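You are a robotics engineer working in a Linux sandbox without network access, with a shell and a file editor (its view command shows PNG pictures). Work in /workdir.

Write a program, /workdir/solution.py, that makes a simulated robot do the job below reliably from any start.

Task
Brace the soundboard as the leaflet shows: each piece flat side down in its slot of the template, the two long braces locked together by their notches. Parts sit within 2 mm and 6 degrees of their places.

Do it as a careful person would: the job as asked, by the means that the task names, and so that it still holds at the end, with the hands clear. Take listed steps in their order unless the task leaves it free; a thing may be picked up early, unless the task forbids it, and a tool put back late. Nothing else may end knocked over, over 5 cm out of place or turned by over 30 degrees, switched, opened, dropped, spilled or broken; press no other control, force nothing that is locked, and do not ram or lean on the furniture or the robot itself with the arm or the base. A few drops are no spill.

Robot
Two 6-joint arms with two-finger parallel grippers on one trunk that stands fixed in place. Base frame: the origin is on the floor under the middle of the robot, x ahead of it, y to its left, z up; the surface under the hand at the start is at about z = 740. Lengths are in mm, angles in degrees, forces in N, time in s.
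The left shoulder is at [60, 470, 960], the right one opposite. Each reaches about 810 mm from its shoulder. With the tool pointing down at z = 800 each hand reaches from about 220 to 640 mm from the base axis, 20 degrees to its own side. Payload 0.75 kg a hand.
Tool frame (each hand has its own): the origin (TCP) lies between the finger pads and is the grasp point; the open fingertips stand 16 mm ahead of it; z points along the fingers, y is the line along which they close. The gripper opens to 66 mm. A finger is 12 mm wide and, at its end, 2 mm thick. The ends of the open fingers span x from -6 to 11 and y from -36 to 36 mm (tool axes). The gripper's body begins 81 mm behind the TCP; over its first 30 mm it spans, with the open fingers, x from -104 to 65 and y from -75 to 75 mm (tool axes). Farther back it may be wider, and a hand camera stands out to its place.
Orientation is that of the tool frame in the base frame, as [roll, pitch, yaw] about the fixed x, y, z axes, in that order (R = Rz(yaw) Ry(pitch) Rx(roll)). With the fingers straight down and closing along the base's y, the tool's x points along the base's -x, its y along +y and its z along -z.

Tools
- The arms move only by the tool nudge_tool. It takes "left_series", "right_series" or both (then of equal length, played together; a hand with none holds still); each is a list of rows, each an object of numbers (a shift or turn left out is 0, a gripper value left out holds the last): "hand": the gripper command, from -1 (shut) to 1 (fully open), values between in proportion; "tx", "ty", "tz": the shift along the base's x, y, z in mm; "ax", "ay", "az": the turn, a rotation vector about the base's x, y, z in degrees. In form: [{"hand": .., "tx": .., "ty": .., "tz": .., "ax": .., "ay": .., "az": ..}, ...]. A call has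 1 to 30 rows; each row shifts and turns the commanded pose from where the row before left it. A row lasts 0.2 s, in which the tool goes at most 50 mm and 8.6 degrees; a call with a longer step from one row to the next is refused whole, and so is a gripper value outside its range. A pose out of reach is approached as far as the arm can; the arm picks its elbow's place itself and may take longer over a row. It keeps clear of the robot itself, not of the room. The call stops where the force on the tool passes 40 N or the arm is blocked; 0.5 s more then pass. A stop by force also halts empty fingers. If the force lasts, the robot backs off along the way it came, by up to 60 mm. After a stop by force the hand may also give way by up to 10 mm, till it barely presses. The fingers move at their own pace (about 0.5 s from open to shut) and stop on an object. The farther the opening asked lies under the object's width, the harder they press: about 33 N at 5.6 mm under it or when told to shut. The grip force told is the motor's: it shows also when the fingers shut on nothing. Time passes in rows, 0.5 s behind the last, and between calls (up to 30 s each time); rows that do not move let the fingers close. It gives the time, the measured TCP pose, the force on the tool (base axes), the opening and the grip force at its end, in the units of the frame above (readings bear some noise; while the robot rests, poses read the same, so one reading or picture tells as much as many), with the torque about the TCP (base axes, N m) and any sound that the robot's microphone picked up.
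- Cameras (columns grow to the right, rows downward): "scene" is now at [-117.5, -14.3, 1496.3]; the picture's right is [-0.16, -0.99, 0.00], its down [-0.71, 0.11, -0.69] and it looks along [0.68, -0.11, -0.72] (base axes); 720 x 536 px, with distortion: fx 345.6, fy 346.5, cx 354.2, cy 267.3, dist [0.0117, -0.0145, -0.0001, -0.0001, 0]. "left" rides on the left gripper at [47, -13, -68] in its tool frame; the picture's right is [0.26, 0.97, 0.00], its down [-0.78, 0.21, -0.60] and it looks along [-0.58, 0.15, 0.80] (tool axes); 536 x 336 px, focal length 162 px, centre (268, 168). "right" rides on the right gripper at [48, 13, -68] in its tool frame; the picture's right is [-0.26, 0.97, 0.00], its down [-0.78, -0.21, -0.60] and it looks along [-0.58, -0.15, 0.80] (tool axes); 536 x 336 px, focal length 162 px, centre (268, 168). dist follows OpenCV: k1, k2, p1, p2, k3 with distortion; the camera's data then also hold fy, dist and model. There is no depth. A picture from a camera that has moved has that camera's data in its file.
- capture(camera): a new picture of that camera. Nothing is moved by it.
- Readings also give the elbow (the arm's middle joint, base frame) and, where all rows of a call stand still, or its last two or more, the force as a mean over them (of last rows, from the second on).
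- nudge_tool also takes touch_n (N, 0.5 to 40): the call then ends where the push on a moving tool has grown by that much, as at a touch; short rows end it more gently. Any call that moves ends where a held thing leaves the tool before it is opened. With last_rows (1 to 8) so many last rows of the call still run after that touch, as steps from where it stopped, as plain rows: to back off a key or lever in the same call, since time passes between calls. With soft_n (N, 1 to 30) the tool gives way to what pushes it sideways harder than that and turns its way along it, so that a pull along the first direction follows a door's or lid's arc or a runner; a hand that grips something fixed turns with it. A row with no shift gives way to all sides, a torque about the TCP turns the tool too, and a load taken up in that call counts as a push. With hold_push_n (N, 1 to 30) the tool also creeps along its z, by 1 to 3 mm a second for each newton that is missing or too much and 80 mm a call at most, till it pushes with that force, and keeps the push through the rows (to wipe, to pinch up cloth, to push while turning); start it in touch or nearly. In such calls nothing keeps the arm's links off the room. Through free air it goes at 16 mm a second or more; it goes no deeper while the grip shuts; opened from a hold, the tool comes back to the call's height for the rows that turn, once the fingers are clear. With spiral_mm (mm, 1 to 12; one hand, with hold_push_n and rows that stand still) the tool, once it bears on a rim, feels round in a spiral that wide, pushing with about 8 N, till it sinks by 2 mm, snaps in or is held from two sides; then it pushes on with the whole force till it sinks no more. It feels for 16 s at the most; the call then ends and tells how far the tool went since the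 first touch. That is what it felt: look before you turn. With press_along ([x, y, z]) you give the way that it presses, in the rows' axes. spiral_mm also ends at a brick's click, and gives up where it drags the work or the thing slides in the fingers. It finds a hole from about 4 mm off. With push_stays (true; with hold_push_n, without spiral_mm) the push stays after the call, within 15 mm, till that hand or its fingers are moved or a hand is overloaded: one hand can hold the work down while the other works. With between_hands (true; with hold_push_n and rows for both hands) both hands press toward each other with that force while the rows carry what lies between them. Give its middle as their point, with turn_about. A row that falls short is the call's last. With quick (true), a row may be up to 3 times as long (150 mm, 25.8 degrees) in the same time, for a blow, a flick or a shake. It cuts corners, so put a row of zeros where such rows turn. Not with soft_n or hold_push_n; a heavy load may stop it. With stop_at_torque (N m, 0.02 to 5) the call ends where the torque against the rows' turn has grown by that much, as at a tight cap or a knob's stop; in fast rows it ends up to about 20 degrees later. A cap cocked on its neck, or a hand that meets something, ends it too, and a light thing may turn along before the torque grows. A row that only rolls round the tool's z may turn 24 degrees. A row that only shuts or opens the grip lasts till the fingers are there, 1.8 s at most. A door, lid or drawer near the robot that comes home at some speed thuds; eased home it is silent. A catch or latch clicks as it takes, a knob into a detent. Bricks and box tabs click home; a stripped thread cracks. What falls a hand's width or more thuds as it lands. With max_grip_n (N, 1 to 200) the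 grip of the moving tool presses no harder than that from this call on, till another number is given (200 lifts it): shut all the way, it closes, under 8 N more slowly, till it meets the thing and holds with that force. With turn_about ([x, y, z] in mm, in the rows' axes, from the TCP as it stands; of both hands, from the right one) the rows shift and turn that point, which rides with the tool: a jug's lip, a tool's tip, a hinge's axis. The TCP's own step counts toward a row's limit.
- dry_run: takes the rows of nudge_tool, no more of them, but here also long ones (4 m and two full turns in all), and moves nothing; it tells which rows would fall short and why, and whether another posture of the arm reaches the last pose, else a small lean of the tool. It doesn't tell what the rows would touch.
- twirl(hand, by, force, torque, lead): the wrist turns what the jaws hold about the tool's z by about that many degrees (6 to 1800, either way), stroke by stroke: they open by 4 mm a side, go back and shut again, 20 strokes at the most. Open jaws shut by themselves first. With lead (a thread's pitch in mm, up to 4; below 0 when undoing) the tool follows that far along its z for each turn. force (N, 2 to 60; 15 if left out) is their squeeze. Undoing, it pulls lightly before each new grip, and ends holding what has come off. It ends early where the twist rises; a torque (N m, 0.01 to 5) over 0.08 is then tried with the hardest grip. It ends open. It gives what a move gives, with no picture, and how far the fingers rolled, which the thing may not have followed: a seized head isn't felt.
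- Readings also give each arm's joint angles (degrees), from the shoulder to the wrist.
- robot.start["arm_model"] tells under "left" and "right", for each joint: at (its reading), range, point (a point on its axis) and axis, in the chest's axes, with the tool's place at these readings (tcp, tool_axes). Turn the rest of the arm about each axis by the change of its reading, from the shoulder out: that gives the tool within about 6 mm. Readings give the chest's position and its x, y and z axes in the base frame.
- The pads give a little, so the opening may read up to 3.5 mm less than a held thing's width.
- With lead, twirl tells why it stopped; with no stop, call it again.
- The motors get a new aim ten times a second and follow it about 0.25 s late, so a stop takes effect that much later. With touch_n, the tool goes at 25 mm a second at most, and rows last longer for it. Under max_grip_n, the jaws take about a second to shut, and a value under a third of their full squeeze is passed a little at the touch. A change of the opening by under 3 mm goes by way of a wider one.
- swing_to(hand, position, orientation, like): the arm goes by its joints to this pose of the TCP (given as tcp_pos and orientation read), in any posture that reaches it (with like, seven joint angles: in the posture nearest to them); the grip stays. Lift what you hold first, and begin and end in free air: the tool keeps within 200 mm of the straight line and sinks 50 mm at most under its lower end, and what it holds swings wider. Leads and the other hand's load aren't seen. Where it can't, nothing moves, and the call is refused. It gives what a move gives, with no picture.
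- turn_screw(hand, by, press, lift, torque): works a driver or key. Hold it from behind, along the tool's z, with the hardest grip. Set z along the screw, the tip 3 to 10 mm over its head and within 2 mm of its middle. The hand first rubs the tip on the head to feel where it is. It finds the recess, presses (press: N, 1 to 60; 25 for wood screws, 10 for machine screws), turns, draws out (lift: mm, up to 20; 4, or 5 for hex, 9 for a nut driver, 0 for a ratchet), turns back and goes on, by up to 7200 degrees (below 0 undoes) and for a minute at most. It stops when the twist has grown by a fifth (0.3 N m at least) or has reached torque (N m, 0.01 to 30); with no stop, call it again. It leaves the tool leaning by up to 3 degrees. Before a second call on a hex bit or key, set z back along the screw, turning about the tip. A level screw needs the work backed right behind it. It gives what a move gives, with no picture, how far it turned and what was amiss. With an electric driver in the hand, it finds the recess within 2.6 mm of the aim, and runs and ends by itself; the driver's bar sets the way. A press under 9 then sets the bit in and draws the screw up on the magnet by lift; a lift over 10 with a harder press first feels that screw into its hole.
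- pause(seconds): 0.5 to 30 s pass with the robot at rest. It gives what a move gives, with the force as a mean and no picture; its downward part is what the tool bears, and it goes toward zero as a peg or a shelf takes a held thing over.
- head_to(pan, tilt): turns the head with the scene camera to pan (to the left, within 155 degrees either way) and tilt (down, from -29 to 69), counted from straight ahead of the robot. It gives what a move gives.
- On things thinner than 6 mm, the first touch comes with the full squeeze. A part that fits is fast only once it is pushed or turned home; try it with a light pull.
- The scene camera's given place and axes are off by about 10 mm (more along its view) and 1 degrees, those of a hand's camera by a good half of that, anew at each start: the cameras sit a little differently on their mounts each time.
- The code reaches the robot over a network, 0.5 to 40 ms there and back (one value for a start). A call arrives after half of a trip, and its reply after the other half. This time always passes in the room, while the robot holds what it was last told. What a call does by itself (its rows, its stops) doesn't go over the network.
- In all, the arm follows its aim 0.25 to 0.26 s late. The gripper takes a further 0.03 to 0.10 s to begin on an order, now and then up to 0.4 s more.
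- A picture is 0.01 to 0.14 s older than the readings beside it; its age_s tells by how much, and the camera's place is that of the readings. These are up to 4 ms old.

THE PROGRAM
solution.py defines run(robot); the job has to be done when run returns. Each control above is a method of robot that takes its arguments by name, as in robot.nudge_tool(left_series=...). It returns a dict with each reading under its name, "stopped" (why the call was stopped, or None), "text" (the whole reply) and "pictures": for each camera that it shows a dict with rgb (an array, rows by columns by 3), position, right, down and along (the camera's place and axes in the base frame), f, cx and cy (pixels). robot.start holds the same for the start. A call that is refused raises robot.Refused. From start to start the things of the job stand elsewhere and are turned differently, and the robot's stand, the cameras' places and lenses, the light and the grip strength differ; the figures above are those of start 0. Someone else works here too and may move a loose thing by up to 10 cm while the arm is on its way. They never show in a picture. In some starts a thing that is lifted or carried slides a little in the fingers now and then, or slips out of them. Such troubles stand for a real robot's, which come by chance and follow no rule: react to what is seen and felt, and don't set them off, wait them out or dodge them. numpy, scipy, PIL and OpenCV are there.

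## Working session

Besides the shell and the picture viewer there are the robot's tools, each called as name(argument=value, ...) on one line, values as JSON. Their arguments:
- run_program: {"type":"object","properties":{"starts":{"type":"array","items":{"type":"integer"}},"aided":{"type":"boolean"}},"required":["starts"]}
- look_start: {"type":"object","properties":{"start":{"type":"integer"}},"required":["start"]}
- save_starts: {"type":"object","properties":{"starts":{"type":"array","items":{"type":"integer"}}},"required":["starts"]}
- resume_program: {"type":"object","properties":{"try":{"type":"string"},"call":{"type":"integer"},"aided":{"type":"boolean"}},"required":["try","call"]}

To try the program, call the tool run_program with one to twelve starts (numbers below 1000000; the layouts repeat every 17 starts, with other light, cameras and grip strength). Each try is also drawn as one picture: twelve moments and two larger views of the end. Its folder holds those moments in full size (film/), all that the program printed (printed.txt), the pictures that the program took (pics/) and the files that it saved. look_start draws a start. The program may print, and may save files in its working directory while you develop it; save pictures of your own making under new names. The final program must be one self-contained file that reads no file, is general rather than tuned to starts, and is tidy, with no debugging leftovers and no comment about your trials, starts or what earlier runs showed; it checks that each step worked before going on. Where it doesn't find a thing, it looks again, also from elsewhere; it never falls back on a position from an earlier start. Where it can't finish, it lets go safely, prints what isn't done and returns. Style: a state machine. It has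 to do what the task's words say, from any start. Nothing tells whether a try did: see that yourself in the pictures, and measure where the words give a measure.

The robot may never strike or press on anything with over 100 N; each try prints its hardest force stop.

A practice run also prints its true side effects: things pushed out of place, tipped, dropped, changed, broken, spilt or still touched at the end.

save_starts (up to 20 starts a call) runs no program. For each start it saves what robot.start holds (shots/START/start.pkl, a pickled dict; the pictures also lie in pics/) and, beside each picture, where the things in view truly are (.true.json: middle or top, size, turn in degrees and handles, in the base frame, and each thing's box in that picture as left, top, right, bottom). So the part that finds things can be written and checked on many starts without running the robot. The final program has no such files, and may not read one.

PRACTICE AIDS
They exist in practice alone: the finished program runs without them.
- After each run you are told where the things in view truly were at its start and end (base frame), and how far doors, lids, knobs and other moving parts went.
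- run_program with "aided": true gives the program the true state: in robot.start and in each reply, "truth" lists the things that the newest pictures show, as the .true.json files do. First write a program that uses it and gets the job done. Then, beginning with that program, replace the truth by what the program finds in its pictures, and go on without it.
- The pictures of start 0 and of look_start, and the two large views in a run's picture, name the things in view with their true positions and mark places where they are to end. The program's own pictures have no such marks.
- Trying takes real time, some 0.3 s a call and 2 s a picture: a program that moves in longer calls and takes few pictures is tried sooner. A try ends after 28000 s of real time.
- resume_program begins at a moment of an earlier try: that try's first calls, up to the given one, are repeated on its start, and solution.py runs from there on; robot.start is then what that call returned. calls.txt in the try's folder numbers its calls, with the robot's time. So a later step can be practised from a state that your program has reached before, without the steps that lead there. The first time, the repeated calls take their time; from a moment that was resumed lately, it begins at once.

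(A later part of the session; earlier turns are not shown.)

```bash
cd /workdir && cat src/f_piece.py src/e_solid.py
```

```text
# ----------------------------------------------------------------------------
# The pieces. A piece's frame lies in the middle of its flat side; x runs along
# it (to the notch, where it has one) and z up. It is known by the outline of
# its upper face, which is the brightest thing about.
# ----------------------------------------------------------------------------

NOTCH_WIDTH, NOTCH_DEPTH = 9.0, 8.0


class Shape:
    """A bar whose upper face follows a profile of (x, height)."""

    def __init__(self, width, profile, notch=None):
        self.profile = np.array(profile, float)
        length, self.height = 2 * self.profile[-1, 0], self.profile[:, 1].max()
        self.length, self.width, self.notch = length, width, notch
        self.high = np.array([length / 2, width / 2, self.height])
        self.low = self.high * [-1, -1, 0]
        self.corners = box(self.low, self.high)
        self.bulk = filled(self.corners, (int(length / 6), 3, 2))
        self.thin = bool(self.height < 8)
        x, y = np.reshape(np.meshgrid(np.linspace(-0.5, 0.5, int(length)) * length,
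                                      np.linspace(-0.5, 0.5, int(width) + 6) * width), (2, -1))
        self.skin = np.c_[x, y, self.top(x)]
        along = np.linspace(1.5 - length / 2, length / 2 - 1.5, int(np.clip(length / 2, 24, 110)))
        if notch == "up":
            along = along[abs(along - NOTCH_AT) > NOTCH_WIDTH / 2 + 1.5]
        across = np.linspace(1.3 - width / 2, width / 2 - 1.3, max(5, int(width / 2)))
        rims = [(along, sign * width / 2, (0, sign)) for sign in (1, -1)]
        rims += [(sign * length / 2, across, (sign, 0)) for sign in (1, -1)]
        x, y, ox, oy = np.hstack([np.broadcast_arrays(x, y, *out) for x, y, out in rims])
        rise = (self.top(0.999 * x + 0.01) - self.top(0.999 * x - 0.01)) / 0.02
        self.points = np.c_[x, y, self.top(x)]
        self.faces = unit(np.c_[-rise, 0 * x, 1 + 0 * x])
        self.outwards = unit(np.c_[ox, oy, ox * rise])
        self.tangents = np.cross(self.faces, self.outwards)
        self.at_end = ox != 0
        # For the coarse search: two to four stretches of each side, and the two ends
        stretches = 4 if length > 150 else 2
        group = np.where(self.at_end, 2 * stretches + (ox > 0), (x / length + 0.5) * stretches // 1 + stretches * (oy > 0))
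        self.coarse = np.array([np.flatnonzero(group == g)[np.linspace(0, (group == g).sum() - 1, 5).round().astype(int)]
                                for g in range(2 * stretches + 2)])

    def top(self, x):
        return np.interp(x, *self.profile.T)

    def showing(self, view, pose, others):
        """The outline's points that ought to show past the other pieces: their numbers, pixels and normals."""
        points, axes = apply(pose, self.points), pose[:3, :3].T
        pixels, normals, scale = view.normals(points, self.tangents @ axes, self.outwards @ axes)
        rays = unit(apply(inverse(pose), view.eye) - self.points)
        keep = ((rays * self.faces).sum(1) > 0.15) & view.sees(pixels)
        keep &= scale * np.where(self.at_end, self.length, self.width) > 2.2
        for other in others:
            back = inverse(other.pose)
            keep &= ~behind_box(other.shape.low - 0.5, other.shape.high + 0.5, apply(back, view.eye), apply(back, points))
        return np.flatnonzero(keep), pixels[keep], normals[keep]

    def contrast(self, view, poses, blur=0.0):
        """For each pose and each stretch of the outline: how far it is paler inside than out, and how much shows."""
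        index = self.coarse.ravel()
        step = max(1.3, (1.4 + blur) * norm(poses[0, :3, 3] - view.eye) / view.focal[0])
        inward = np.minimum(step, np.where(self.at_end, 6, self.width / 2))[index, None]
        points = np.vstack([self.points[index] - inward * self.outwards[index],
                            self.points[index] + (step + 0.5) * self.outwards[index]])
        local = inverse(view.pose) @ poses
        pixels = view.lens(points @ local[:, :3, :3].transpose(0, 2, 1) + local[:, None, :3, 3])
        pale, woody, seen = sample(view.layers(blur), pixels).reshape(len(poses), 2, -1, 3).transpose(3, 1, 0, 2)
        rays = unit(local[:, :3, 3])
        facing = -(rays[:, :, None] * local[:, :3, :3]).sum(1) @ self.faces[index].T
        shows = seen.min(0) * ramp(facing, 0.05, 0.25)
        value = np.tanh((pale[0] - pale[1]) / 0.3)
        value = np.minimum(value, value * woody[0]) * shows
        return [part.reshape(len(poses), -1, 5).mean(2) for part in (value, shows)]

    def merit(self, views, poses, blur=0.0):
        """How well each pose explains the views, from below 0 up to 1."""
        value, shows = np.sum([self.contrast(view, poses, blur) for view in views], axis=0)
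        stretches = (value + 0.3 * 0.25) / (shows + 0.25)
        return 0.6 * stretches.mean(1) + 0.4 * stretches.min(1)

    def blur(self, spread):
        """How unsure the places of the piece's corners are with this spread of its pose, in mm."""
        levers = np.array([self.high[1:].max(), self.high[0], self.high[0]])
        return norm(np.sqrt(np.diag(spread)) * np.r_[1, 1, 1, DEG * levers])

    def doubt(self, camera, pose, spread, others):
        """The blur that would be left after one more view."""
        index, _, normals = self.showing(camera, pose, others)
        slope = camera.slopes(apply(pose, self.points[index]), normals, pose)
        return self.blur(np.linalg.inv(slope.T @ slope / 1.5 ** 2 + np.linalg.inv(spread)))

    def match(self, view, pose, reach, others):
        """The numbers of the outline's points that are found, where, the normals, and how many ought to show."""
        index, pixels, normals = self.showing(view, pose, others)
        places = np.arange(-reach - 1.5, reach + 1.51, 0.25)
        green = sample(view.rgb[..., 1], pixels[:, None] + places[:, None] * normals[:, None])
        bright = np.maximum(green[:, :-12], green[:, 2:-10])
        brightest = bright.max(1, keepdims=True, initial=1)
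        fall = (green[:, 4:-8] - green[:, 8:-4]) * ramp(bright / brightest, 0.65, 0.92)
        place, height = strongest_step(fall, places[6:-6], reach)
        found = height > 7
        return index[found], (pixels + place[:, None] * normals)[found], normals[found], len(index)


def tapered(length, height, taper=1.0, end=None):
    half, end = length / 2, end or height
    return (-half, end), (taper - half, height), (half - taper, height), (half, end)


LONG_PROFILE = ((-146, 4), (-98.5, 12.1), (-59.5, 10), (-13.5, 16), (96, 16), (146, 4))
SHAPES = {
    "bridge plate": Shape(32, tapered(84, 4.4)),
    "notched long brace": Shape(8, LONG_PROFILE, "up"),
    "lapped long brace": Shape(8, LONG_PROFILE, "down"),
    "long tone bar": Shape(8, tapered(196, 13, 42, 4)),
    "short tone bar": Shape(8, tapered(140, 13, 39, 4)),
    "finger brace": Shape(7, tapered(44, 11, 12.4, 4)),
    "flat neck brace": Shape(18, tapered(120, 6)),
    "thick cross bar": Shape(11, tapered(170, 17, 42, 7)),
}


def notch_pixels(camera, pose):
    """Two lines along a long brace: past where a notch on top would show, and past where one below would."""
    side, along = np.sign(apply(inverse(pose), camera.eye)[1]), NOTCH_AT + np.arange(-15, 15.1)
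    return camera.project(apply(pose, [[(x, y, z) for x in along] for y, z in ((-2 * side, 16), (4 * side, 2.5))]))


def notch_contrasts(view, pose):
    """How far the colour changes on each of those lines."""
    return [max(min(norm(colours[i - 2:i + 3].mean(0) - colours[i + k - 2:i + k + 3].mean(0)) for k in (-8, 8))
                for i in range(11, 20)) for colours in np.log(sample(view.rgb, notch_pixels(view, pose)) + 5)]


class Piece:
    """A piece, where it was last seen, and the slot that it has been put in."""

    def __init__(self, kind, pose):
        self.kind, self.pose, self.slot = kind, pose, None
        self.views, self.told_apart, self.handled = [], False, False

    @property
    def shape(self):
        return SHAPES[self.kind]


def candidates(shape, views, places, stances, count):
    """Likely poses of a piece, best first, with their merits. Its middle is over one of the places."""
    view, poses = views[0], []
    pale, woody, seen = view.layers(0).transpose(2, 0, 1)
    across = 2 * int((shape.width + 16) * view.focal[0] / norm(places.mean(0) - view.eye)) + 3
    standing_out = (pale - cv2.erode(blurred(pale, 1), np.ones((across, across))) > 0.3) & (woody > 0.4)
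    possible = cv2.dilate((standing_out | (seen < 0.5)).astype(np.float32), np.ones((2, 2)))
    spine = np.linspace(-0.42, 0.42, 9) * shape.length
    spine = np.c_[spine, 0 * spine, shape.top(spine)]
    for stance in stances:
        middles = places[sample(possible, view.project(places + [0, 0, apply(stance, spine[4])[2]])) > 0.5]
        for yaw in np.arange(0, 360 if shape.notch else 180, min(8, 400 / shape.length)):
            turned = turn("z", yaw) @ stance
            keep = sample(possible, view.project(middles[:, None] + apply(turned, spine))).mean(1) > 0.85
            poses.append(np.tile(turned, (keep.sum(), 1, 1)))
            poses[-1][:, :3, 3] += middles[keep]
    poses = np.concatenate(poses)
    blur = 2 if len(stances) > 2 else 0
    merits = np.concatenate([shape.merit(views, poses[i:i + 4000], blur) for i in range(0, len(poses), 4000)] + [[]])
    found = []
    while len(found) < count and len(poses) and merits.max() > 0.1:
        best = poses[np.argmax(merits)]
        free = 1.0 if blur else 0.002
        spread = spread_of(2, 1.5, 3 * free, 8 * free, 5 * free, 200 / shape.length)
        found.append(settle(shape, views, best, spread, (2, 2, 1, 1, 1, 0, 0, 0) if blur else (0, 0, 0, 0)))
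        near = inverse(best) @ poses
        apart = (abs(near[:, :2, 3]) > [0.3 * shape.length, 8]).any(1) | (abs(near[:, 1, 1]) < 0.94)
        poses, merits = poses[apart], merits[apart]
    return sorted(found, key=lambda entry: -entry[1])


def settle(shape, views, pose, spread, blurs=(3, 3, 2, 2, 1, 1, 0, 0, 0), seed=0):
    """The best pose about a given one, and its merit. The spread is in the piece's own axes."""
    step = anneal(lambda steps, blur: shape.merit(views, pose @ twists(steps), blur), spread, blurs, seed)
    pose = pose @ twist(step)
    return pose, float(shape.merit(views, pose[None])[0])


class Fit:
    """A piece's pose fitted to the edges in some views, whose own poses may give a little."""

    def __init__(self, shape, views, start, prior, spread, others=(), reaches=(3, 2, 1.5, 1.5)):
        self.shape, self.pose, self.views = shape, start, [copy.copy(view) for view in views]
        size = 6 + 7 * len(views)
        known = block_diag(np.linalg.inv(spread), *[block_diag(np.linalg.inv(view.spread), 25) for view in views])
        swell = np.zeros(len(views))
        for reach in reaches:
            matches = [shape.match(view, self.pose, reach, others) for view in self.views]
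            for _ in range(2):
                misses, slopes = zip(*[self.misses(i, *match[:3], swell[i], size) for i, match in enumerate(matches)])
                miss, slope = np.concatenate(misses), np.vstack(slopes)
                weight = 1 / (1 + (3 * miss / reach) ** 2) ** 2 / 0.4 ** 2
                state = np.concatenate([offset(prior, self.pose)] + [
                    np.r_[offset(given.pose, view.pose), s] for given, view, s in zip(views, self.views, swell)])
                scatter = np.linalg.inv((slope.T * weight) @ slope + known)
                step = -scatter @ (slope.T @ (weight * miss) + known @ state)
                self.pose = self.pose @ twist(step[:6])
                for view, part in zip(self.views, step[6:].reshape(-1, 7)):
                    view.pose = view.pose @ twist(part[:6])
                swell += step[12::7]
        self.spread = scatter[:6, :6]
        self.strain = float(state @ known @ state)
        self.hits = [match[0][abs(miss) < 0.6] for match, miss in zip(matches, misses)]
        self.shown = [match[3] for match in matches]
        self.share = sum(map(len, self.hits)) / max(sum(self.shown), 10)
        self.worth = self.share - 0.004 * self.strain

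    def misses(self, number, index, pixels, normals, swell, size):
        view = self.views[number]
        points = apply(self.pose, self.shape.points[index])
        miss = ((view.project(points) - pixels) * normals).sum(1)
        slope = np.zeros((len(index), size))
        slope[:, :6] = view.slopes(points, normals, self.pose)
        slope[:, 6 + 7 * number:12 + 7 * number] = -view.slopes(points, normals, view.pose)
        slope[:, 12 + 7 * number] = 1
        return miss + swell, slope


# ----------------------------------------------------------------------------
# The shape of a hand and its arm, in convex parts
# ----------------------------------------------------------------------------

MOUNT = {"left": twist([47.7, -12.6, -68, -31.13, -23.97, 72.44]),
         "right": twist([47.5, 12.6, -67, -25.67, -33.37, 100.8])}
FINGERTIP = np.array([3.0, 0.0, 17.1])
PAD_GAP, TIP_HALF_WIDTH = 0.33, 4.9
# Cuts through a finger: z, least x, greatest x, thickness
FINGER_END = ((17.1, -1.95, 7.9, 1.9), (2.1, -4.4, 11.2, 7.6))
FINGER = (FINGER_END[0], (-34, -12, 17.5, 27), (-45, -18, 27, 29), (-81, -22, 24, 24))


def box(low, high):
    return np.array([[x, y, z] for x in (low[0], high[0]) for y in (low[1], high[1]) for z in (low[2], high[2])], float)


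def finger_part(cuts, opening, sign):
    return np.array([[x, sign * (opening / 2 + PAD_GAP + y), z]
                     for z, x0, x1, thickness in cuts for x in (x0, x1) for y in (0, thickness)])


def finger_parts(opening):
    return [finger_part(cuts, opening, sign) for cuts in zip(FINGER, FINGER[1:]) for sign in (1, -1)]


def body_parts(side):
    """The fingers' rail, the bracket across it, the wrist and the camera."""
    return [box((-34, -77, -115), (34, 77, -81)), box((-106, -27, -150), (34, 27, -81)),
            box((-45, -45, -230), (45, 45, -135)), apply(MOUNT[side], box((-21, -21, -25), (21, 21, 0)))]


def arm_parts(side, q):
    _, elbow, wrist, _ = links(side, q)
    return [apply(elbow, box((-45, -40, -45), (FOREARM + 20, 40, 45))),
            apply(elbow @ turn("y", 90 - q[2]), box((-ELBOW_OFFSET - 40, -55, -UPPER_ARM), (0, 55, 20)))]


def filled(corners, counts):
    """A lattice of points through a part with eight corners."""
    points = corners.reshape(2, 2, 2, 3)
    for axis, count in enumerate(counts):
        points = np.linspace(points.take(0, axis), points.take(1, axis), count, axis=axis)
    return points.reshape(-1, 3)


@lru_cache(maxsize=200)
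def finger_points(opening):
    return np.vstack([filled(finger_part(FINGER_END, opening, sign), (6, 5, 2)) for sign in (1, -1)]
                     + [filled(part, (6, 4, 3)) for part in finger_parts(opening)[:4]])


@lru_cache(maxsize=2)
def body_points(side):
    return np.vstack([filled(*part) for part in zip(body_parts(side), ((6, 13, 2), (12, 5, 2), (4, 4, 3), (3, 7, 2)))])


def shadow(view, parts):
    """The pixels that these parts, given in the base frame, may cover."""
    mask = np.zeros(view.hidden.shape, np.uint8)
    for corners in parts:
        local = apply(inverse(view.pose), filled(corners, (6, 6, 6)))
        local = local[local[:, 2] > 3]
        if len(local) > 2:
            cv2.fillConvexPoly(mask, cv2.convexHull(np.int32(view.lens(local) * 8 - 4)), 1, shift=3)
    return cv2.dilate(mask, np.ones((5, 5))).astype(np.float32)


def fingertip_edges(view, opening, reach):
    """Points of the fingertips' outline, where a view posed in the tool's frame shows them, and the normals."""
    found = []
    for sign in (1, -1):
        corners = finger_part(FINGER_END, opening, sign)
        pixels = view.project(corners)
        hull = ConvexHull(pixels).vertices
        for a, b in zip(hull, np.roll(hull, -1)):
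            length = norm(pixels[b] - pixels[a])
            if min(a, b) > 3 or a ^ b not in (1, 2, 4) or length < 5:
                continue
            points = corners[a] + np.linspace(0.2, 0.8, int(length / 2))[:, None] * (corners[b] - corners[a])
            normal = (pixels[b] - pixels[a])[::-1] * [1, -1] / length
            places = np.arange(-reach - 1, reach + 1.01, 0.25)
            green = sample(view.rgb[..., 1], view.project(points)[:, None] + places[:, None] * normal)
            place, height = strongest_step(green[:, 4:] - green[:, :-4], places[2:-2], reach)
            found += [(p, view.project(p) + d * normal, normal) for p, d in zip(points[height > 8], place[height > 8])]
    return [np.array(column) for column in zip(*found)] if len(found) > 15 else None


def behind_box(low, high, eye, points):
    """Whether a box lies between the eye and each point, all in the box's frame."""
    rays = points - eye
    cuts = (np.array([low, high])[:, None] - eye) / np.where(abs(rays) < 1e-9, 1e-9, rays)
    return np.maximum(cuts.min(0).max(1), 0) < np.minimum(cuts.max(0).min(1), 1)
```

```bash
cd /workdir && cat tmp/dbg.py tmp/build.sh tmp/only.sh tmp/lg.sh tmp/sub.py tmp/dev.py; sed -n 1,60p src/d_template.py; ls runs | tail -30
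```

```text
import pickle, time
np.set_printoptions(precision=2, suppress=True, linewidth=220)
LOG = []; CALLS = []
_print = print
def print(*a):
    with open("log.txt", "a") as f: _print(*a, file=f)
    if str(a[0]).startswith(("Not done", "All pieces", "cpu")): _print(*a)
def debug(tag, rig, arm, goal):
    print("  %-8s" % tag, offset(goal, arm.pose @ arm.hold if arm.load else arm.pose), "F", np.array(arm.reading("contact_force")), "open", arm.opening, "call", NCALL[0])
def debug_check(piece, fit, goal, sideways, heights):
    print("  CHECK", piece.kind, "side %.1f" % sideways, heights, "blur %.2f" % piece.shape.blur(fit.spread), "share %.2f" % fit.share, len(fit.views), offset(goal, fit.pose))
NCALL = [0]
class Spy:
    def __init__(self, robot): self._r = robot
    def __getattr__(self, name):
        v = getattr(self._r, name)
        if name in ("start", "Refused"): return v
        def f(**kw):
            NCALL[0] += 1; r = v(**kw)
            if r.get("stopped"): print("STOP", NCALL[0], name, r["stopped"])
            elif "sound" in r.get("text", "").lower() or "thud" in r.get("text", ""): print("SOUND", NCALL[0], [l for l in r["text"].split("\n") if "sound" in l.lower() or "thud" in l])
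            return r
        return f
_measure = measure
NPIC = [0]
def draw(fit, tag):
    ims = []
    for v in fit.views:
        k = 3; px = v.project(apply(fit.pose, fit.shape.points)); c = np.clip(np.median(px, 0), [110, 70], v.size - [110, 70]).astype(int)
        if fit.shape.length > 100: k = 1.25; im = v.raw; o = np.zeros(2)
        else: im = v.raw[c[1] - 70:c[1] + 70, c[0] - 110:c[0] + 110]; o = c - [110, 70]
        im = cv2.resize(np.uint8(im[..., ::-1]), None, fx=k, fy=k, interpolation=cv2.INTER_CUBIC)
        for p in (px - o) * k: cv2.circle(im, (int(p[0]), int(p[1])), 0, (255, 0, 0), -1)
        im = cv2.resize(im, (660, 420)); cv2.putText(im, "%s %s %.2f" % (tag, v.name, fit.share), (3, 16), 0, .5, (0, 255, 255), 1); ims.append(im)
    NPIC[0] += 1; cv2.imwrite("fit%03d.jpg" % NPIC[0], np.hstack(ims[-4:]))
def measure(rig, piece, views, expected, spread):
    for v in views:
        if not hasattr(v, "u8"): v.u8, v.hid = np.uint8(v.raw), v.hidden > 0
    LOG.append(dict(kind=piece.kind, expected=expected, spread=spread, others=[(o.kind, o.pose) for o in rig.standing(piece)], T=rig.template.pose,
                    views=[dict(name=v.name, raw=v.u8, pose=v.pose, spread=v.spread, hidden=v.hid, located=v.located, f=v.focal[0], c=v.centre) for v in views]))
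    fit = _measure(rig, piece, views, expected, spread)
    draw(fit, piece.kind)
    print("  fit%03d" % NPIC[0], piece.kind, offset(expected, fit.pose), "sd", np.sqrt(np.diag(fit.spread)), "hits", [len(h) for h in fit.hits], fit.shown, "share %.2f strain %.0f" % (fit.share, fit.strain), [int(v.located) for v in views])
    return fit
_take = take
def take(rig, piece, move):
    g = move.grip
    print("TAKE", piece.kind, piece.pose[:3, 3].round(1), "yaw %.0f tilt %.0f" % (yaw_of(piece.pose), np.arccos(piece.pose[2, 2]) / DEG), g.arm.side, "along", g.along, "heading", g.heading, "pitch", g.pitch, "open", move.approach.opening, "askew", offset(g.pose, move.approach.tool)[3:].round(), "->", move.slot or move.goal[:3, 3].round(), "lean", move.lean, "call", NCALL[0], "t", rig.reading["clock"], "cpu %.0f wall %.0f" % (time.process_time(), time.time() - T0))
    return _take(rig, piece, move)
_nc = notch_contrasts
def notch_contrasts(view, pose):
    r = _nc(view, pose); print("  notch test", np.array(r)); return r
T0 = time.time()
ONLY = None
if ONLY:
    Job.open_slots = lambda self: [n for n in ONLY if all(p.slot != n for p in self.rig.pieces)]
    _choose = Job.choose
    def choose(self):
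        far = [p for p in self.rig.pieces if p.pose[0, 3] > 740 and p.kind == "finger brace"]
        if far: self.piece = far[0]; return self.examine
        return _choose(self)
    Job.choose = choose
_press_home = press_home
def press_home(rig, piece, goal, arm, touch):
    print("PRESS", piece.kind, arm.side, touch.spot, offset(goal, piece.pose), "call", NCALL[0])
    return _press_home(rig, piece, goal, arm, touch)
def run(robot):
    try: Job(Spy(robot)).run()
    except Exception:
        import traceback; print("CRASH", traceback.format_exc()); raise
    finally: pickle.dump(LOG, open("log.pkl", "wb")); print("cpu %.0f wall %.0f" % (time.process_time(), time.time() - T0))
cd /workdir; cat src/*.py tmp/dbg.py > solution.py; python -c "import solution"
cd /workdir; cat src/*.py tmp/dbg.py | sed "s/^ONLY = None/ONLY = $1/" > solution.py; python -c "import solution"
grep -E "^(TAKE|PRESS|Setback|STOP|SOUND|Not done|All |NOTE|CRASH)|^  (${2:-XXX})" /workdir/runs/$1/log.txt | sed -E 's/ t [0-9.]+ cpu.*//; s/ askew \[0. 0. 0.\]//; s/  +/ /g' | cut -c1-${3:-170} | uniq -c | sed -E 's/^ +1 //'
def sub(p,*pairs):
    p='/workdir/'+(p if '/' in p else 'src/'+p); s=open(p).read()
    for a,b in pairs:
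        assert a in s,(p,a); s=s.replace(a,b)
    open(p,'w').write(s)
import glob,pickle,sys,time,json
exec(''.join(open(f).read() for f in sorted(glob.glob('/workdir/src/*.py'))))
np.set_printoptions(suppress=True,linewidth=170,precision=2)
def read(r,h): return frame(Rotation.from_euler('xyz',r[h+'_orientation'],degrees=True).as_matrix(),r[h+'_tcp_pos'])
def blackmask(v):
    g=blurred(v.raw,1); m=((g.max(2)<48)&(g[...,0]<1.2*g[...,1]+1)&(g[...,1]<1.2*g[...,0]+1)).astype(np.uint8)
    m=cv2.morphologyEx(m,cv2.MORPH_OPEN,np.ones((5,5))); return cv2.dilate(m,np.ones((5,5))).astype(np.float32)
# ----------------------------------------------------------------------------
# The template. Its frame lies on the floor of the slots where the long braces
# cross; x runs to the neck.
# ----------------------------------------------------------------------------

BENCH_Z = 740.0
BOARD_Z = 752.0
FLOOR_Z = 755.0
SLOT_DEPTH = 2.8
BOARD_BOX = (-258.0, 208.0, -165.0, 165.0)
NOTCH_AT = 26.0
SOUND_HOLE = (70.0, 43.85)
OUTLINE = (202.0, 203.2, 201.4, 191.7, 172.3, 147.2, 119.7, 98.2, 95.0,
           108.1, 134.6, 164.7, 188.3, 204.0, 213.6, 216.4, 214.8, 213.4)
OUTLINE_ANGLES = (0, 13.21, 22.97, 31.17, 38.35, 45.28, 53.32, 66.88, 83.93,
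                  99.46, 111.34, 120.0, 127.98, 136.2, 144.96, 155.11, 168.48, 180)

# name: kind of piece, x, y, turn, length, width; in the leaflet's order
SLOTS = {
    "bridge plate": ("bridge plate", -75.1, 0.0, 90, 85.1, 33.1),
    "notched long brace": ("notched long brace", -18.45, -18.45, 45, 293.5, 8.9),
    "lapped long brace": ("lapped long brace", -18.45, 18.45, -45, 293.5, 8.9),
    "long tone bar": ("long tone bar", -134.0, -13.0, 74, 197.5, 8.9),
    "short tone bar": ("short tone bar", -177.7, 17.0, 74, 141.6, 8.9),
    "far lower finger brace": ("finger brace", -11.0, 59.0, 45, 45.3, 7.9),
    "near lower finger brace": ("finger brace", -11.0, -59.0, -45, 45.3, 7.9),
    "far upper finger brace": ("finger brace", 93.0, 53.0, 0, 45.3, 7.9),
    "near upper finger brace": ("finger brace", 93.0, -53.0, 0, 45.3, 7.9),
    "flat neck brace": ("flat neck brace", 157.0, 0.0, 90, 121.1, 19.0),
    "thick cross bar": ("thick cross bar", 128.0, 0.0, 90, 171.3, 11.9),
}
ORANGE = np.array([160.0, 95.0, 55.0])


def slot_pose(name):
    return flat_pose(*SLOTS[name][1:3], 0, SLOTS[name][3])


def outline(count):
    """Points round the template's edge, and the outward normals there."""
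    curve = CubicSpline(np.array(OUTLINE_ANGLES) * DEG, OUTLINE, bc_type="clamped")
    angle = np.linspace(-np.pi, np.pi, count, endpoint=False)
    radius, slope = curve(abs(angle))[:, None], (curve(abs(angle), 1) * np.sign(angle))[:, None]
    out = np.c_[np.cos(angle), np.sin(angle), 0 * angle]
    round_ = np.c_[-np.sin(angle), np.cos(angle), 0 * angle]
    return radius * out - [20, 0, 0], unit(radius * out - slope * round_)


def template_edges():
    """Points where dark meets orange, the normals into the orange, its width, and the slots' names."""
    parts = [(*outline(360), 6.0, "")]
    angle = np.linspace(0, 2 * np.pi, 80, endpoint=False)
    ring = np.c_[np.cos(angle), np.sin(angle), 0 * angle]
    parts.append((ring * SOUND_HOLE[1] + [SOUND_HOLE[0], 0, 0], -ring, 4.0, ""))
    for name, (_, _, _, _, length, width) in SLOTS.items():
        pose = slot_pose(name)
        along = np.linspace(2.5 - length / 2, length / 2 - 2.5, int(length / 4))
        if "long brace" in name:
            along = along[abs(along - NOTCH_AT) > 8]
        across = np.linspace(2.5 - width / 2, width / 2 - 2.5, max(3, int(width / 3)))
010_start0
011_start3
012_start0
012_start3
012_start6
012_start9
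013_start0
014_start0
014_start3
015_start0
015_start1
015_start10
015_start11
015_start12
015_start14
015_start15
015_start2
015_start5
015_start6
015_start7
015_start8
016_start2
017_start11
017_start12
017_start14
017_start15
017_start2
017_start6
017_start7
017_start9
```

```bash
cd /workdir && for s in 2 7 12; do echo == $s; bash tmp/lg.sh 017_start$s "grasp|hover|landed|corner|flat|seen|notch|touch|drawn|CHECK" 170 | head -40; done
```

```text
== 2
Setback: no hand can bring the finger brace to its slot
TAKE finger brace [ 615.9 -465.8 740. ] yaw 146 tilt 0 right along 0 heading 180 pitch 10 open 20 -> far lower finger brace lean -13.5 call 48
 grasp [-0.05 0.63 0.31 0.2 0.05 0.07] F [-8.4 0.7 1.6] open 20.6 call 55
 hover [ 3.46 -1.52 7.91 -13.33 -2.61 0.13] F [ 9.8 7.3 -3.7] open 6.0 call 63
 landed [ 3.36 -0.77 2.35 -13.52 -2.76 0.73] F [-3.7 -1.3 7.7] open 6.0 call 64
 corner 0.2 [ 2.73 -0.34 2.28 -13.31 -1.85 0.41] F [4.2 9.2 9.3] open 6.0 call 65
 corner 0.3 [ 2.7 -0.2 2.37 -13.31 -1.74 0.32] F [3.2 6.8 7.1] open 6.0 call 66
 corner 0.3 [ 2.23 -0.11 2.39 -12.91 -1.34 0.21] F [-0.2 6. 5.5] open 6.0 call 67
 seen [ 2.76 0.25 2.2 -12.98 -0.99 0.33] F [-0.2 6. 5.5] open 6.0 call 69
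Setback: the finger brace didn't go in
 hover [ -3.52 -1.4 7.31 -13.67 2.34 -0.49] F [ 3.6 3.6 -1.1] open 6.0 call 82
 landed [ -4.06 -5.2 6.1 -14.14 2.85 -0.54] F [-6.1 -5.8 6.4] open 6.0 call 83
 corner 3.4 [ -2.73 -2.47 5.49 -13.49 2.1 -0.15] F [ 3.4 -0.5 8.8] open 6.0 call 84
 corner 1.6 [ 0.39 -0.89 3.62 -13.13 1.3 -0.21] F [10.7 3.2 7.2] open 6.0 call 85
 corner 1.5 [ 0.36 -0.9 3.59 -12.93 1.11 -0.37] F [ 6.7 -0.1 7.1] open 6.0 call 86
 seen [ 0.91 -0.23 1.87 -13.43 4.31 -0.36] F [ 6.7 -0.1 7.1] open 6.0 call 88
 CHECK finger brace side 0.4 [-0.37 -0.28 -0.23 -0.14] blur 0.42 share 1.00 2 [-0.13 -0.43 -0.25 -0.75 0.19 0.02]
Setback: no hand can bring the finger brace to its slot
TAKE finger brace [ 494.5 -365.4 739.8] yaw 170 tilt 0 right along 0 heading 180 pitch 0 open 20 -> far upper finger brace lean 0.0 call 105
 grasp [ 0.28 1.06 -0.25 0.16 -0.02 -0.3 ] F [ 1. -0.1 1.4] open 19.6 call 110
 hover [-2.35 1.23 7.21 13.29 2.54 0.3 ] F [ 7.3 4.3 -3.2] open 6.0 call 120
 landed [-2.04 0.51 1.46 13.78 2.35 0.2 ] F [ 0. -0.6 5.3] open 6.0 call 121
 corner -0.3 [-0.97 0.26 1.77 13.39 1.85 0.28] F [3.4 2.3 4.7] open 6.0 call 122
 flat [-0.91 -0.08 -0.92 -0.22 -0.13 0.22] F [-6.9 -3.1 8.8] open 6.0 call 123
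 seen [-0.73 -0.21 -0.35 0.04 0.33 -0.03] F [-6.9 -3.1 8.8] open 6.0 call 125
 CHECK finger brace side 0.4 [-0.06 -0.02 0.68 0.72] blur 0.47 share 1.00 2 [-0.34 -0.39 0.33 0.33 -0.96 -0.04]
 CHECK finger brace side 0.5 [-0.45 -0.31 -0.15 -0.01] blur 0.42 share 1.00 6 [-0.04 -0.47 -0.23 -1.15 0.39 -0.21]
 CHECK finger brace side 0.4 [-0.33 -0.28 -0.21 -0.16] blur 0.33 share 1.00 6 [-0.39 -0.38 -0.24 -0.98 0.07 0.06]
All pieces are in their slots.
== 7
TAKE finger brace [ 544.3 -367.1 739.9] yaw 154 tilt 0 right along 0 heading 180 pitch 10 open 20 -> far lower finger brace lean 0.0 call 42
 grasp [ 0.41 0.58 0.79 -0.09 0.01 0.07] F [-3. -1.6 2.6] open 20.6 call 48
 hover [ 3.61 -1.71 7.94 -13.38 -2.5 0.26] F [-7.2 -5.1 1.8] open 6.0 call 55
 landed [ 2.5 -1.72 0.98 -13.58 -2.48 0.36] F [1.9 2.3 6.2] open 6.0 call 56
 corner -1.0 [ 2.23 -1.01 1.11 -13.42 -1.8 0.34] F [5.3 9.9 6.9] open 6.0 call 57
 flat [ 1.83 -0.54 -0.01 0.27 0.03 0.21] F [-9.7 -7.4 10.9] open 6.0 call 58
 seen [ 1.9 0.31 0.89 0.07 -0.41 0.52] F [-9.7 -7.4 10.9] open 6.0 call 60
Setback: the finger brace didn't go in
 hover [ -2.74 -1. 7.19 -13.65 2.53 -0.14] F [ 9.1 6.7 -3.3] open 6.0 call 69
 landed [ -3.13 -3.26 3.67 -13.6 2.86 -0.5 ] F [-5. -3.6 6.6] open 6.0 call 70
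 corner -1.1 [ 1.09 -0.41 0.94 -12.86 1.37 -0.17] F [ 2.2 -0.3 3.1] open 6.0 call 71
 flat [ 1.19 -0.05 -0.39 0.16 -0.19 0.23] F [-9.3 -6.2 10. ] open 6.0 call 72
 seen [ 0.39 0.11 -1.05 0.12 0.96 0.18] F [-9.3 -6.2 10. ] open 6.0 call 74
 CHECK finger brace side 0.6 [-0.9 -0.77 -0.33 -0.2 ] blur 0.49 share 1.00 2 [ 0.58 0.04 -0.55 -1.07 0.75 -0.39]
TAKE finger brace [ 482.1 -526.2 740. ] yaw 174 tilt 0 right along 0 heading 180 pitch 0 open 20 -> far upper finger brace lean 0.0 call 85
 grasp [ 0.37 -0.38 0.74 0.15 0.14 -0.17] F [-5.6 1. 1.4] open 19.6 call 90
 hover [ 3.02 0.92 7.75 13.52 -2.4 -0.15] F [-5.7 -3.9 2.6] open 6.0 call 98
 landed [ 2.6 2.39 2.85 13.49 -2.63 -0.43] F [-4.9 -2.8 6. ] open 6.0 call 99
 corner -0.8 [-0.85 0.21 1.28 12.76 -1.88 -0.35] F [-4.6 -6.3 4.2] open 6.0 call 100
 flat [-0.64 -0.01 -0.7 -0.12 0.22 -0.05] F [-5.4 -3.6 7.6] open 6.0 call 101
 seen [-1.32 -0.22 -0.82 -0.24 1.03 -0.21] F [-5.4 -3.6 7.6] open 6.0 call 103
 CHECK finger brace side 0.8 [-0.17 -0.02 0.03 0.18] blur 1.46 share 1.00 2 [-0.8 -0.59 0.01 -1.2 -0.26 -0.11]
 CHECK finger brace side 0.9 [-0.32 -0.27 -0.2 -0.15] blur 0.32 share 0.99 3 [-0.88 -0.41 -0.23 -0.41 -0.16 -0.19]
 CHECK finger brace side 0.8 [-0.47 -0.42 0.06 0.12] blur 0.37 share 1.00 6 [ 0.71 0.06 -0.18 -0.44 0.7 -0.97]
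 CHECK finger brace side 0.8 [-0.43 -0.37 0.01 0.07] blur 0.42 share 1.00 6 [-0.79 -0.41 -0.18 -0.5 -0.57 -0.42]
All pieces are in their slots.
== 12
TAKE finger brace [ 749.7 -429.7 739.8] yaw 24 tilt 0 right along 0 heading 0 pitch 28 open 25 askew [ 7. 0. 13.] -> [ 366. -123. 740.] lean 0 call 42
 grasp [-0.83 -0.37 0.57 -0.06 0.03 -0.28] F [-12.4 0.5 1.5] open 25.1 call 48
TAKE finger brace [ 365.9 -123.7 739.9] yaw -90 tilt 0 left along 0 heading 0 pitch 41 open 20 -> far lower finger brace lean 0.0 call 65
 grasp [-0.28 1.11 -0.11 -0.42 -0.09 0.19] F [-4.1 6.9 2.8] open 20.0 call 73
 hover [-3.13 1.5 7.35 13.38 2.84 0.05] F [-6. 5.8 2.8] open 5.8 call 81
 landed [-4.59 0.39 2.17 13.38 2.86 0.25] F [-5. 5.8 3.1] open 5.8 call 82
 corner 3.6 [ 3.48 -15.53 5.63 12.89 0.66 -0.97] F [ 2.9 -3.5 -0.3] open 5.8 call 83
 corner 8.3 [ 5.1 -19.22 10.34 12.65 0.26 -1.35] F [-9.7 10. 2.5] open 5.8 call 84
 corner 3.0 [ 4.66 -22.11 4.99 11.88 0.07 -1.78] F [-6.9 6.6 1.5] open 5.8 call 85
 flat [ 1.34 -18.67 2.17 -0.2 -0.18 -1.5 ] F [-3.3 -1.4 9.3] open 5.8 call 86
 seen [ 0.9 -18.57 2.72 -0.28 -0.11 -1.57] F [-3.3 -1.4 9.3] open 5.8 call 88
Setback: the finger brace didn't go in
 hover [ 2.32 1.46 7.26 13.63 -2.59 -0.39] F [-2.2 3.3 1.2] open 5.8 call 96
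 landed [ 3.23 0.5 2.17 13.22 -3. -0.29] F [-4.7 4.7 4.6] open 5.8 call 97
 corner -1.1 [ 1.25 0.16 0.93 13.01 -2.16 -0.6 ] F [ 7.2 -4.7 6.7] open 5.8 call 98
 flat [-1.18 -0.53 -0.35 -0.04 0.21 -0.21] F [-6.1 2.8 6.3] open 5.8 call 99
 seen [-0.71 -0.66 0.49 0.34 -3.09 0.09] F [-6.1 2.8 6.3] open 5.8 call 101
 CHECK finger brace side 1.1 [-0.27 -0.24 -0.2 -0.17] blur 0.65 share 1.00 2 [-1.05 -0.49 -0.22 0.54 0.04 0.22]
TAKE finger brace [ 548. -446.7 739.8] yaw 31 tilt 0 right along 0 heading 0 pitch 10 open 20 -> far upper finger brace lean -13.5 call 113
 grasp [ 0.96 0.71 -0.01 0.08 0.07 -0.1 ] F [0.8 0.1 2.8] open 20.1 call 123
 hover [ -2.65 -1.37 8.08 -13.51 2.62 -0.21] F [-9. -6.6 1.4] open 5.9 call 132
 landed [ -3.4 -1.03 -0.03 -13.4 2.67 -0.54] F [3. 1.9 4.9] open 5.9 call 133
 corner -2.2 [ -2.87 -1.02 -0.12 -13.08 1.97 -0.6 ] F [8.6 2. 7.1] open 5.9 call 134
 seen [ -2.36 -0.01 1.69 -13.25 4.2 -0.81] F [8.6 2. 7.1] open 5.9 call 136
Setback: the finger brace didn't go in
 hover [ 2.96 -1.75 7.87 -13.65 -2.71 0.25] F [-10.1 -5.6 2. ] open 5.9 call 150
 landed [ 4.44 -4.12 7.48 -14.13 -2.76 0.31] F [-8.6 -4.7 8.3] open 5.9 call 151
 corner 0.9 [ 2.47 -0.68 2.97 -13.34 -1.89 0.48] F [1. 2.7 7.7] open 5.9 call 152
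 corner 1.1 [ 1.39 -0.78 3.14 -13.36 -1.68 0.4 ] F [-1.3 1.8 6.6] open 5.9 call 153
 corner 0.9 [ -1.29 -0.76 2.98 -13.12 -1.14 0.36] F [4.8 4.7 6.4] open 5.9 call 154
 seen [ -1.25 -0.02 2.08 -13.75 -1.39 -0.18] F [4.8 4.7 6.4] open 5.9 call 156
 CHECK finger brace side 0.5 [-0.57 -0.5 -0.44 -0.36] blur 0.49 share 0.95 2 [-0.2 -0.29 -0.47 -0.61 0.17 0.58]
 CHECK finger brace side 0.8 [-0.53 -0.24 0.29 0.57] blur 0.69 share 1.00 6 [-0.75 -0.4 0.02 2.33 -1.07 -0.26]
 CHECK finger brace side 1.1 [-0.15 -0.14 0.58 0.59] blur 0.69 share 0.99 6 [-0.4 -0.57 0.22 -5.99 -0.06 1.33]
 CHECK finger brace side 0.8 [-0.49 -0.21 -0.18 0.1 ] blur 0.46 share 0.99 7 [-0.46 -0.49 -0.2 -2.3 0.4 0.7 ]
All pieces are in their slots.
```

```bash
cd /workdir && for s in 6 9 11; do echo == $s; bash tmp/lg.sh 017_start$s "seen|touch|drawn|CHECK" 150 | head -30; done
```

```text
== 6
TAKE finger brace [ 570.3 -285.1 740.1] yaw 166 tilt 0 right along 0 heading 180 pitch 0 open 20 -> [ 362. -139. 740.] lean 0 call 42
TAKE finger brace [ 362.7 -139.3 739.9] yaw -91 tilt 0 left along -8 heading 0 pitch 41 open 20 -> far lower finger brace lean 0.0 call 65
 seen [ 0.71 -0.1 -0.25 0.08 -0.65 -0.18] F [ 0.9 -1. 10.9] open 6.2 call 86
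 CHECK finger brace side 0.7 [-0.66 -0.55 -0.18 -0.08] blur 0.68 share 1.00 2 [ 0.64 0.4 -0.37 0.82 0.62 0.48]
TAKE finger brace [ 624.4 -373. 740. ] yaw 164 tilt 0 right along 0 heading 180 pitch 20 open 20 -> far upper finger brace lean 13.5 call 98
 seen [ 1.7 0.19 1.56 13.32 -3.83 -0.56] F [ 6.8 -0.6 9.2] open 5.7 call 117
Setback: the finger brace didn't go in
 seen [-2.75 0.22 1.69 13.58 3.37 0. ] F [8. 6.1 7.6] open 5.7 call 132
Setback: the finger brace didn't go in
 seen [-1.5 -2.15 2.52 13.14 -0.75 -0.6 ] F [ 3.6 -1.1 7.6] open 5.7 call 149
Setback: the finger brace didn't go in
 seen [-2.41 0.34 1.61 13.61 2.67 0.19] F [-1.5 1.3 5.8] open 5.7 call 168
Setback: the finger brace didn't go in
TAKE finger brace [362.9 -19. 740.1] yaw -89 tilt 0 right along 0 heading 180 pitch 10 open 20 -> far upper finger brace lean 13.5 call 188
 seen [ 1.49 0.05 1.69 13.15 -4.19 -0.63] F [7.7 1.3 9.9] open 5.8 call 206
Setback: the finger brace didn't go in
 seen [ 0.45 -0.14 1.78 12.73 2.93 0.62] F [-0.8 1.4 6.7] open 5.8 call 223
 CHECK finger brace side 0.8 [-0.13 -0.04 0.05 0.13] blur 0.38 share 1.00 2 [ 0.78 -0.57 0. -0.68 -0.23 0.02]
 CHECK finger brace side 1.0 [-0.42 -0.37 -0.22 -0.18] blur 0.70 share 1.00 6 [ 1.02 0.18 -0.3 -0.36 -0.25 -0.02]
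 CHECK finger brace side 0.7 [-0.34 -0.31 0.06 0.09] blur 0.61 share 1.00 6 [ 0.73 -0.4 -0.12 -0.28 -0.52 0.07]
All pieces are in their slots.
== 9
TAKE finger brace [ 654.1 -410.4 740. ] yaw 143 tilt 1 right along 0 heading 180 pitch 10 open 20 -> far lower finger brace lean -13.5 call 42
 seen [ 3.58 0.24 1.3 -12.74 -2.22 0.24] F [1.3 5.5 6.8] open 6.2 call 61
Setback: the finger brace didn't go in
 seen [ -0.81 -0.16 0.7 -13.06 1.86 -0.11] F [9.7 5.5 7. ] open 6.2 call 76
 CHECK finger brace side 0.7 [-0.66 -0.59 -0.49 -0.43] blur 0.45 share 1.00 2 [-0.65 0.2 -0.54 1.32 0.08 -0.12]
TAKE finger brace [ 514.5 -450.8 739.9] yaw 169 tilt 0 right along 0 heading 180 pitch 0 open 20 -> far upper finger brace lean 0.0 call 87
 seen [-0.79 0.32 0.01 -0.35 0.37 0.59] F [4. 2.6 9.8] open 5.9 call 107
 CHECK finger brace side 0.8 [-0.04 -0.01 0. 0.03] blur 0.44 share 1.00 2 [-0.79 0.49 -0. -0.26 -0.06 -0.03]
 CHECK finger brace side 0.4 [-0.17 -0.08 -0.03 0.06] blur 0.50 share 1.00 6 [-0.42 0.16 -0.05 0.74 0.17 -0.19]
 CHECK finger brace side 0.7 [-0.08 -0.05 0.09 0.12] blur 0.47 share 0.98 6 [-0.66 0.6 0.02 0.21 0.22 0.14]
All pieces are in their slots.
== 11
TAKE finger brace [ 605.8 -431.5 739.9] yaw 168 tilt 0 right along 0 heading 180 pitch 10 open 20 -> far lower finger brace lean -17.0 call 42
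 seen [ 4.11 -0.33 1.64 -15.93 -4.2 0.5 ] F [ 4.7 7.6 10.3] open 6.0 call 63
Setback: the finger brace didn't go in
 seen [ -2.05 0.06 1.85 -16.55 3.33 -0.62] F [-2.7 -5. 8.9] open 6.0 call 76
Setback: the finger brace didn't go in
 seen [ 2.21 0.04 1.46 -16.21 -2.36 0.07] F [-10.4 -2.8 10.1] open 6.0 call 88
Setback: the finger brace didn't go in
 seen [ -1.42 0.15 2.04 -17.36 4.09 -0.62] F [10.9 3.5 6. ] open 6.1 call 107
 CHECK finger brace side 1.8 [-0.49 -0.45 2.64 2.67] blur 0.41 share 1.00 2 [-1.69 0.08 1.09 0.29 4.07 -0.91]
 CHECK finger brace side 1.7 [-0.39 -0.37 2.67 2.68] blur 0.30 share 1.00 3 [-1.59 0.07 1.15 0.14 3.98 -0.87]
 CHECK finger brace side 1.7 [-0.38 -0.35 2.7 2.74] blur 0.25 share 1.00 4 [-1.59 0.09 1.18 0.29 4.02 -0.94]
Setback: the finger brace isn't seated
PRESS finger brace right [-8.8 0. 11. ] [-1.59 0.09 1.18 0.29 4.02 -0.94] call 119
 touch [ 1.41 -0.11 -0.03 0.05 0.18 -0.1 ] F [-2.1 -1.2 6.9] open 0.0 call 129
 drawn [ 1.27 -0.26 0.2 -0.17 0.08 0.08] F [-0.7 -0.8 11.7] open 0.0 call 130
 CHECK finger brace side 1.5 [0.28 0.32 2.7 2.74] blur 0.80 share 1.00 2 [-1.43 -0.23 1.51 0.33 3.15 0.57]
 CHECK finger brace side 1.5 [-0.3 -0.29 2.82 2.83] blur 0.37 share 0.98 3 [-1.42 -0.43 1.26 0.11 4.06 0.08]
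 CHECK finger brace side 1.5 [-0.17 -0.16 2.86 2.87] blur 0.28 share 0.98 4 [-1.47 -0.4 1.35 -0.03 3.95 -0.01]
Setback: the finger brace isn't seated
PRESS finger brace right [-8.8 0. 11. ] [-1.47 -0.4 1.35 -0.03 3.95 -0.01] call 140
 touch [-1.53 0.36 -0.03 -0.01 -0.14 0.02] F [-5.7 -2.7 6.1] open 0.0 call 150
 drawn [ 0.14 -0.42 0.09 -0.1 0.27 -0.14] F [-7.3 -6.3 11.3] open 0.0 call 151
 CHECK finger brace side 2.1 [0.25 0.33 2.71 2.78] blur 0.81 share 1.00 2 [-1.97 0.12 1.52 0.55 3.21 2.03]
 CHECK finger brace side 2.1 [-0.33 -0.29 2.83 2.87] blur 0.37 share 0.98 3 [-1.95 -0.08 1.27 0.26 4.13 1.56]
 CHECK finger brace side 2.1 [-0.25 -0.22 2.92 2.95] blur 0.29 share 0.99 4 [-2. -0.05 1.35 0.2 4.14 1.36]
Setback: the finger brace isn't seated
PRESS finger brace right [-8.8 0. 11. ] [-2. -0.05 1.35 0.2 4.14 1.36] call 161
 touch [-0.06 0.33 0.49 0.09 -0.13 -0.2 ] F [0.8 0.9 6.2] open 0.0 call 171
 drawn [ 0.33 0.42 0.57 -0.11 -0.12 -0.2 ] F [-3.4 -1.4 10.2] open 0.0 call 172
 CHECK finger brace side 2.1 [0.09 0.16 2.75 2.81] blur 0.81 share 1.00 2 [-1.92 -0.06 1.45 0.5 3.47 1.76]
```

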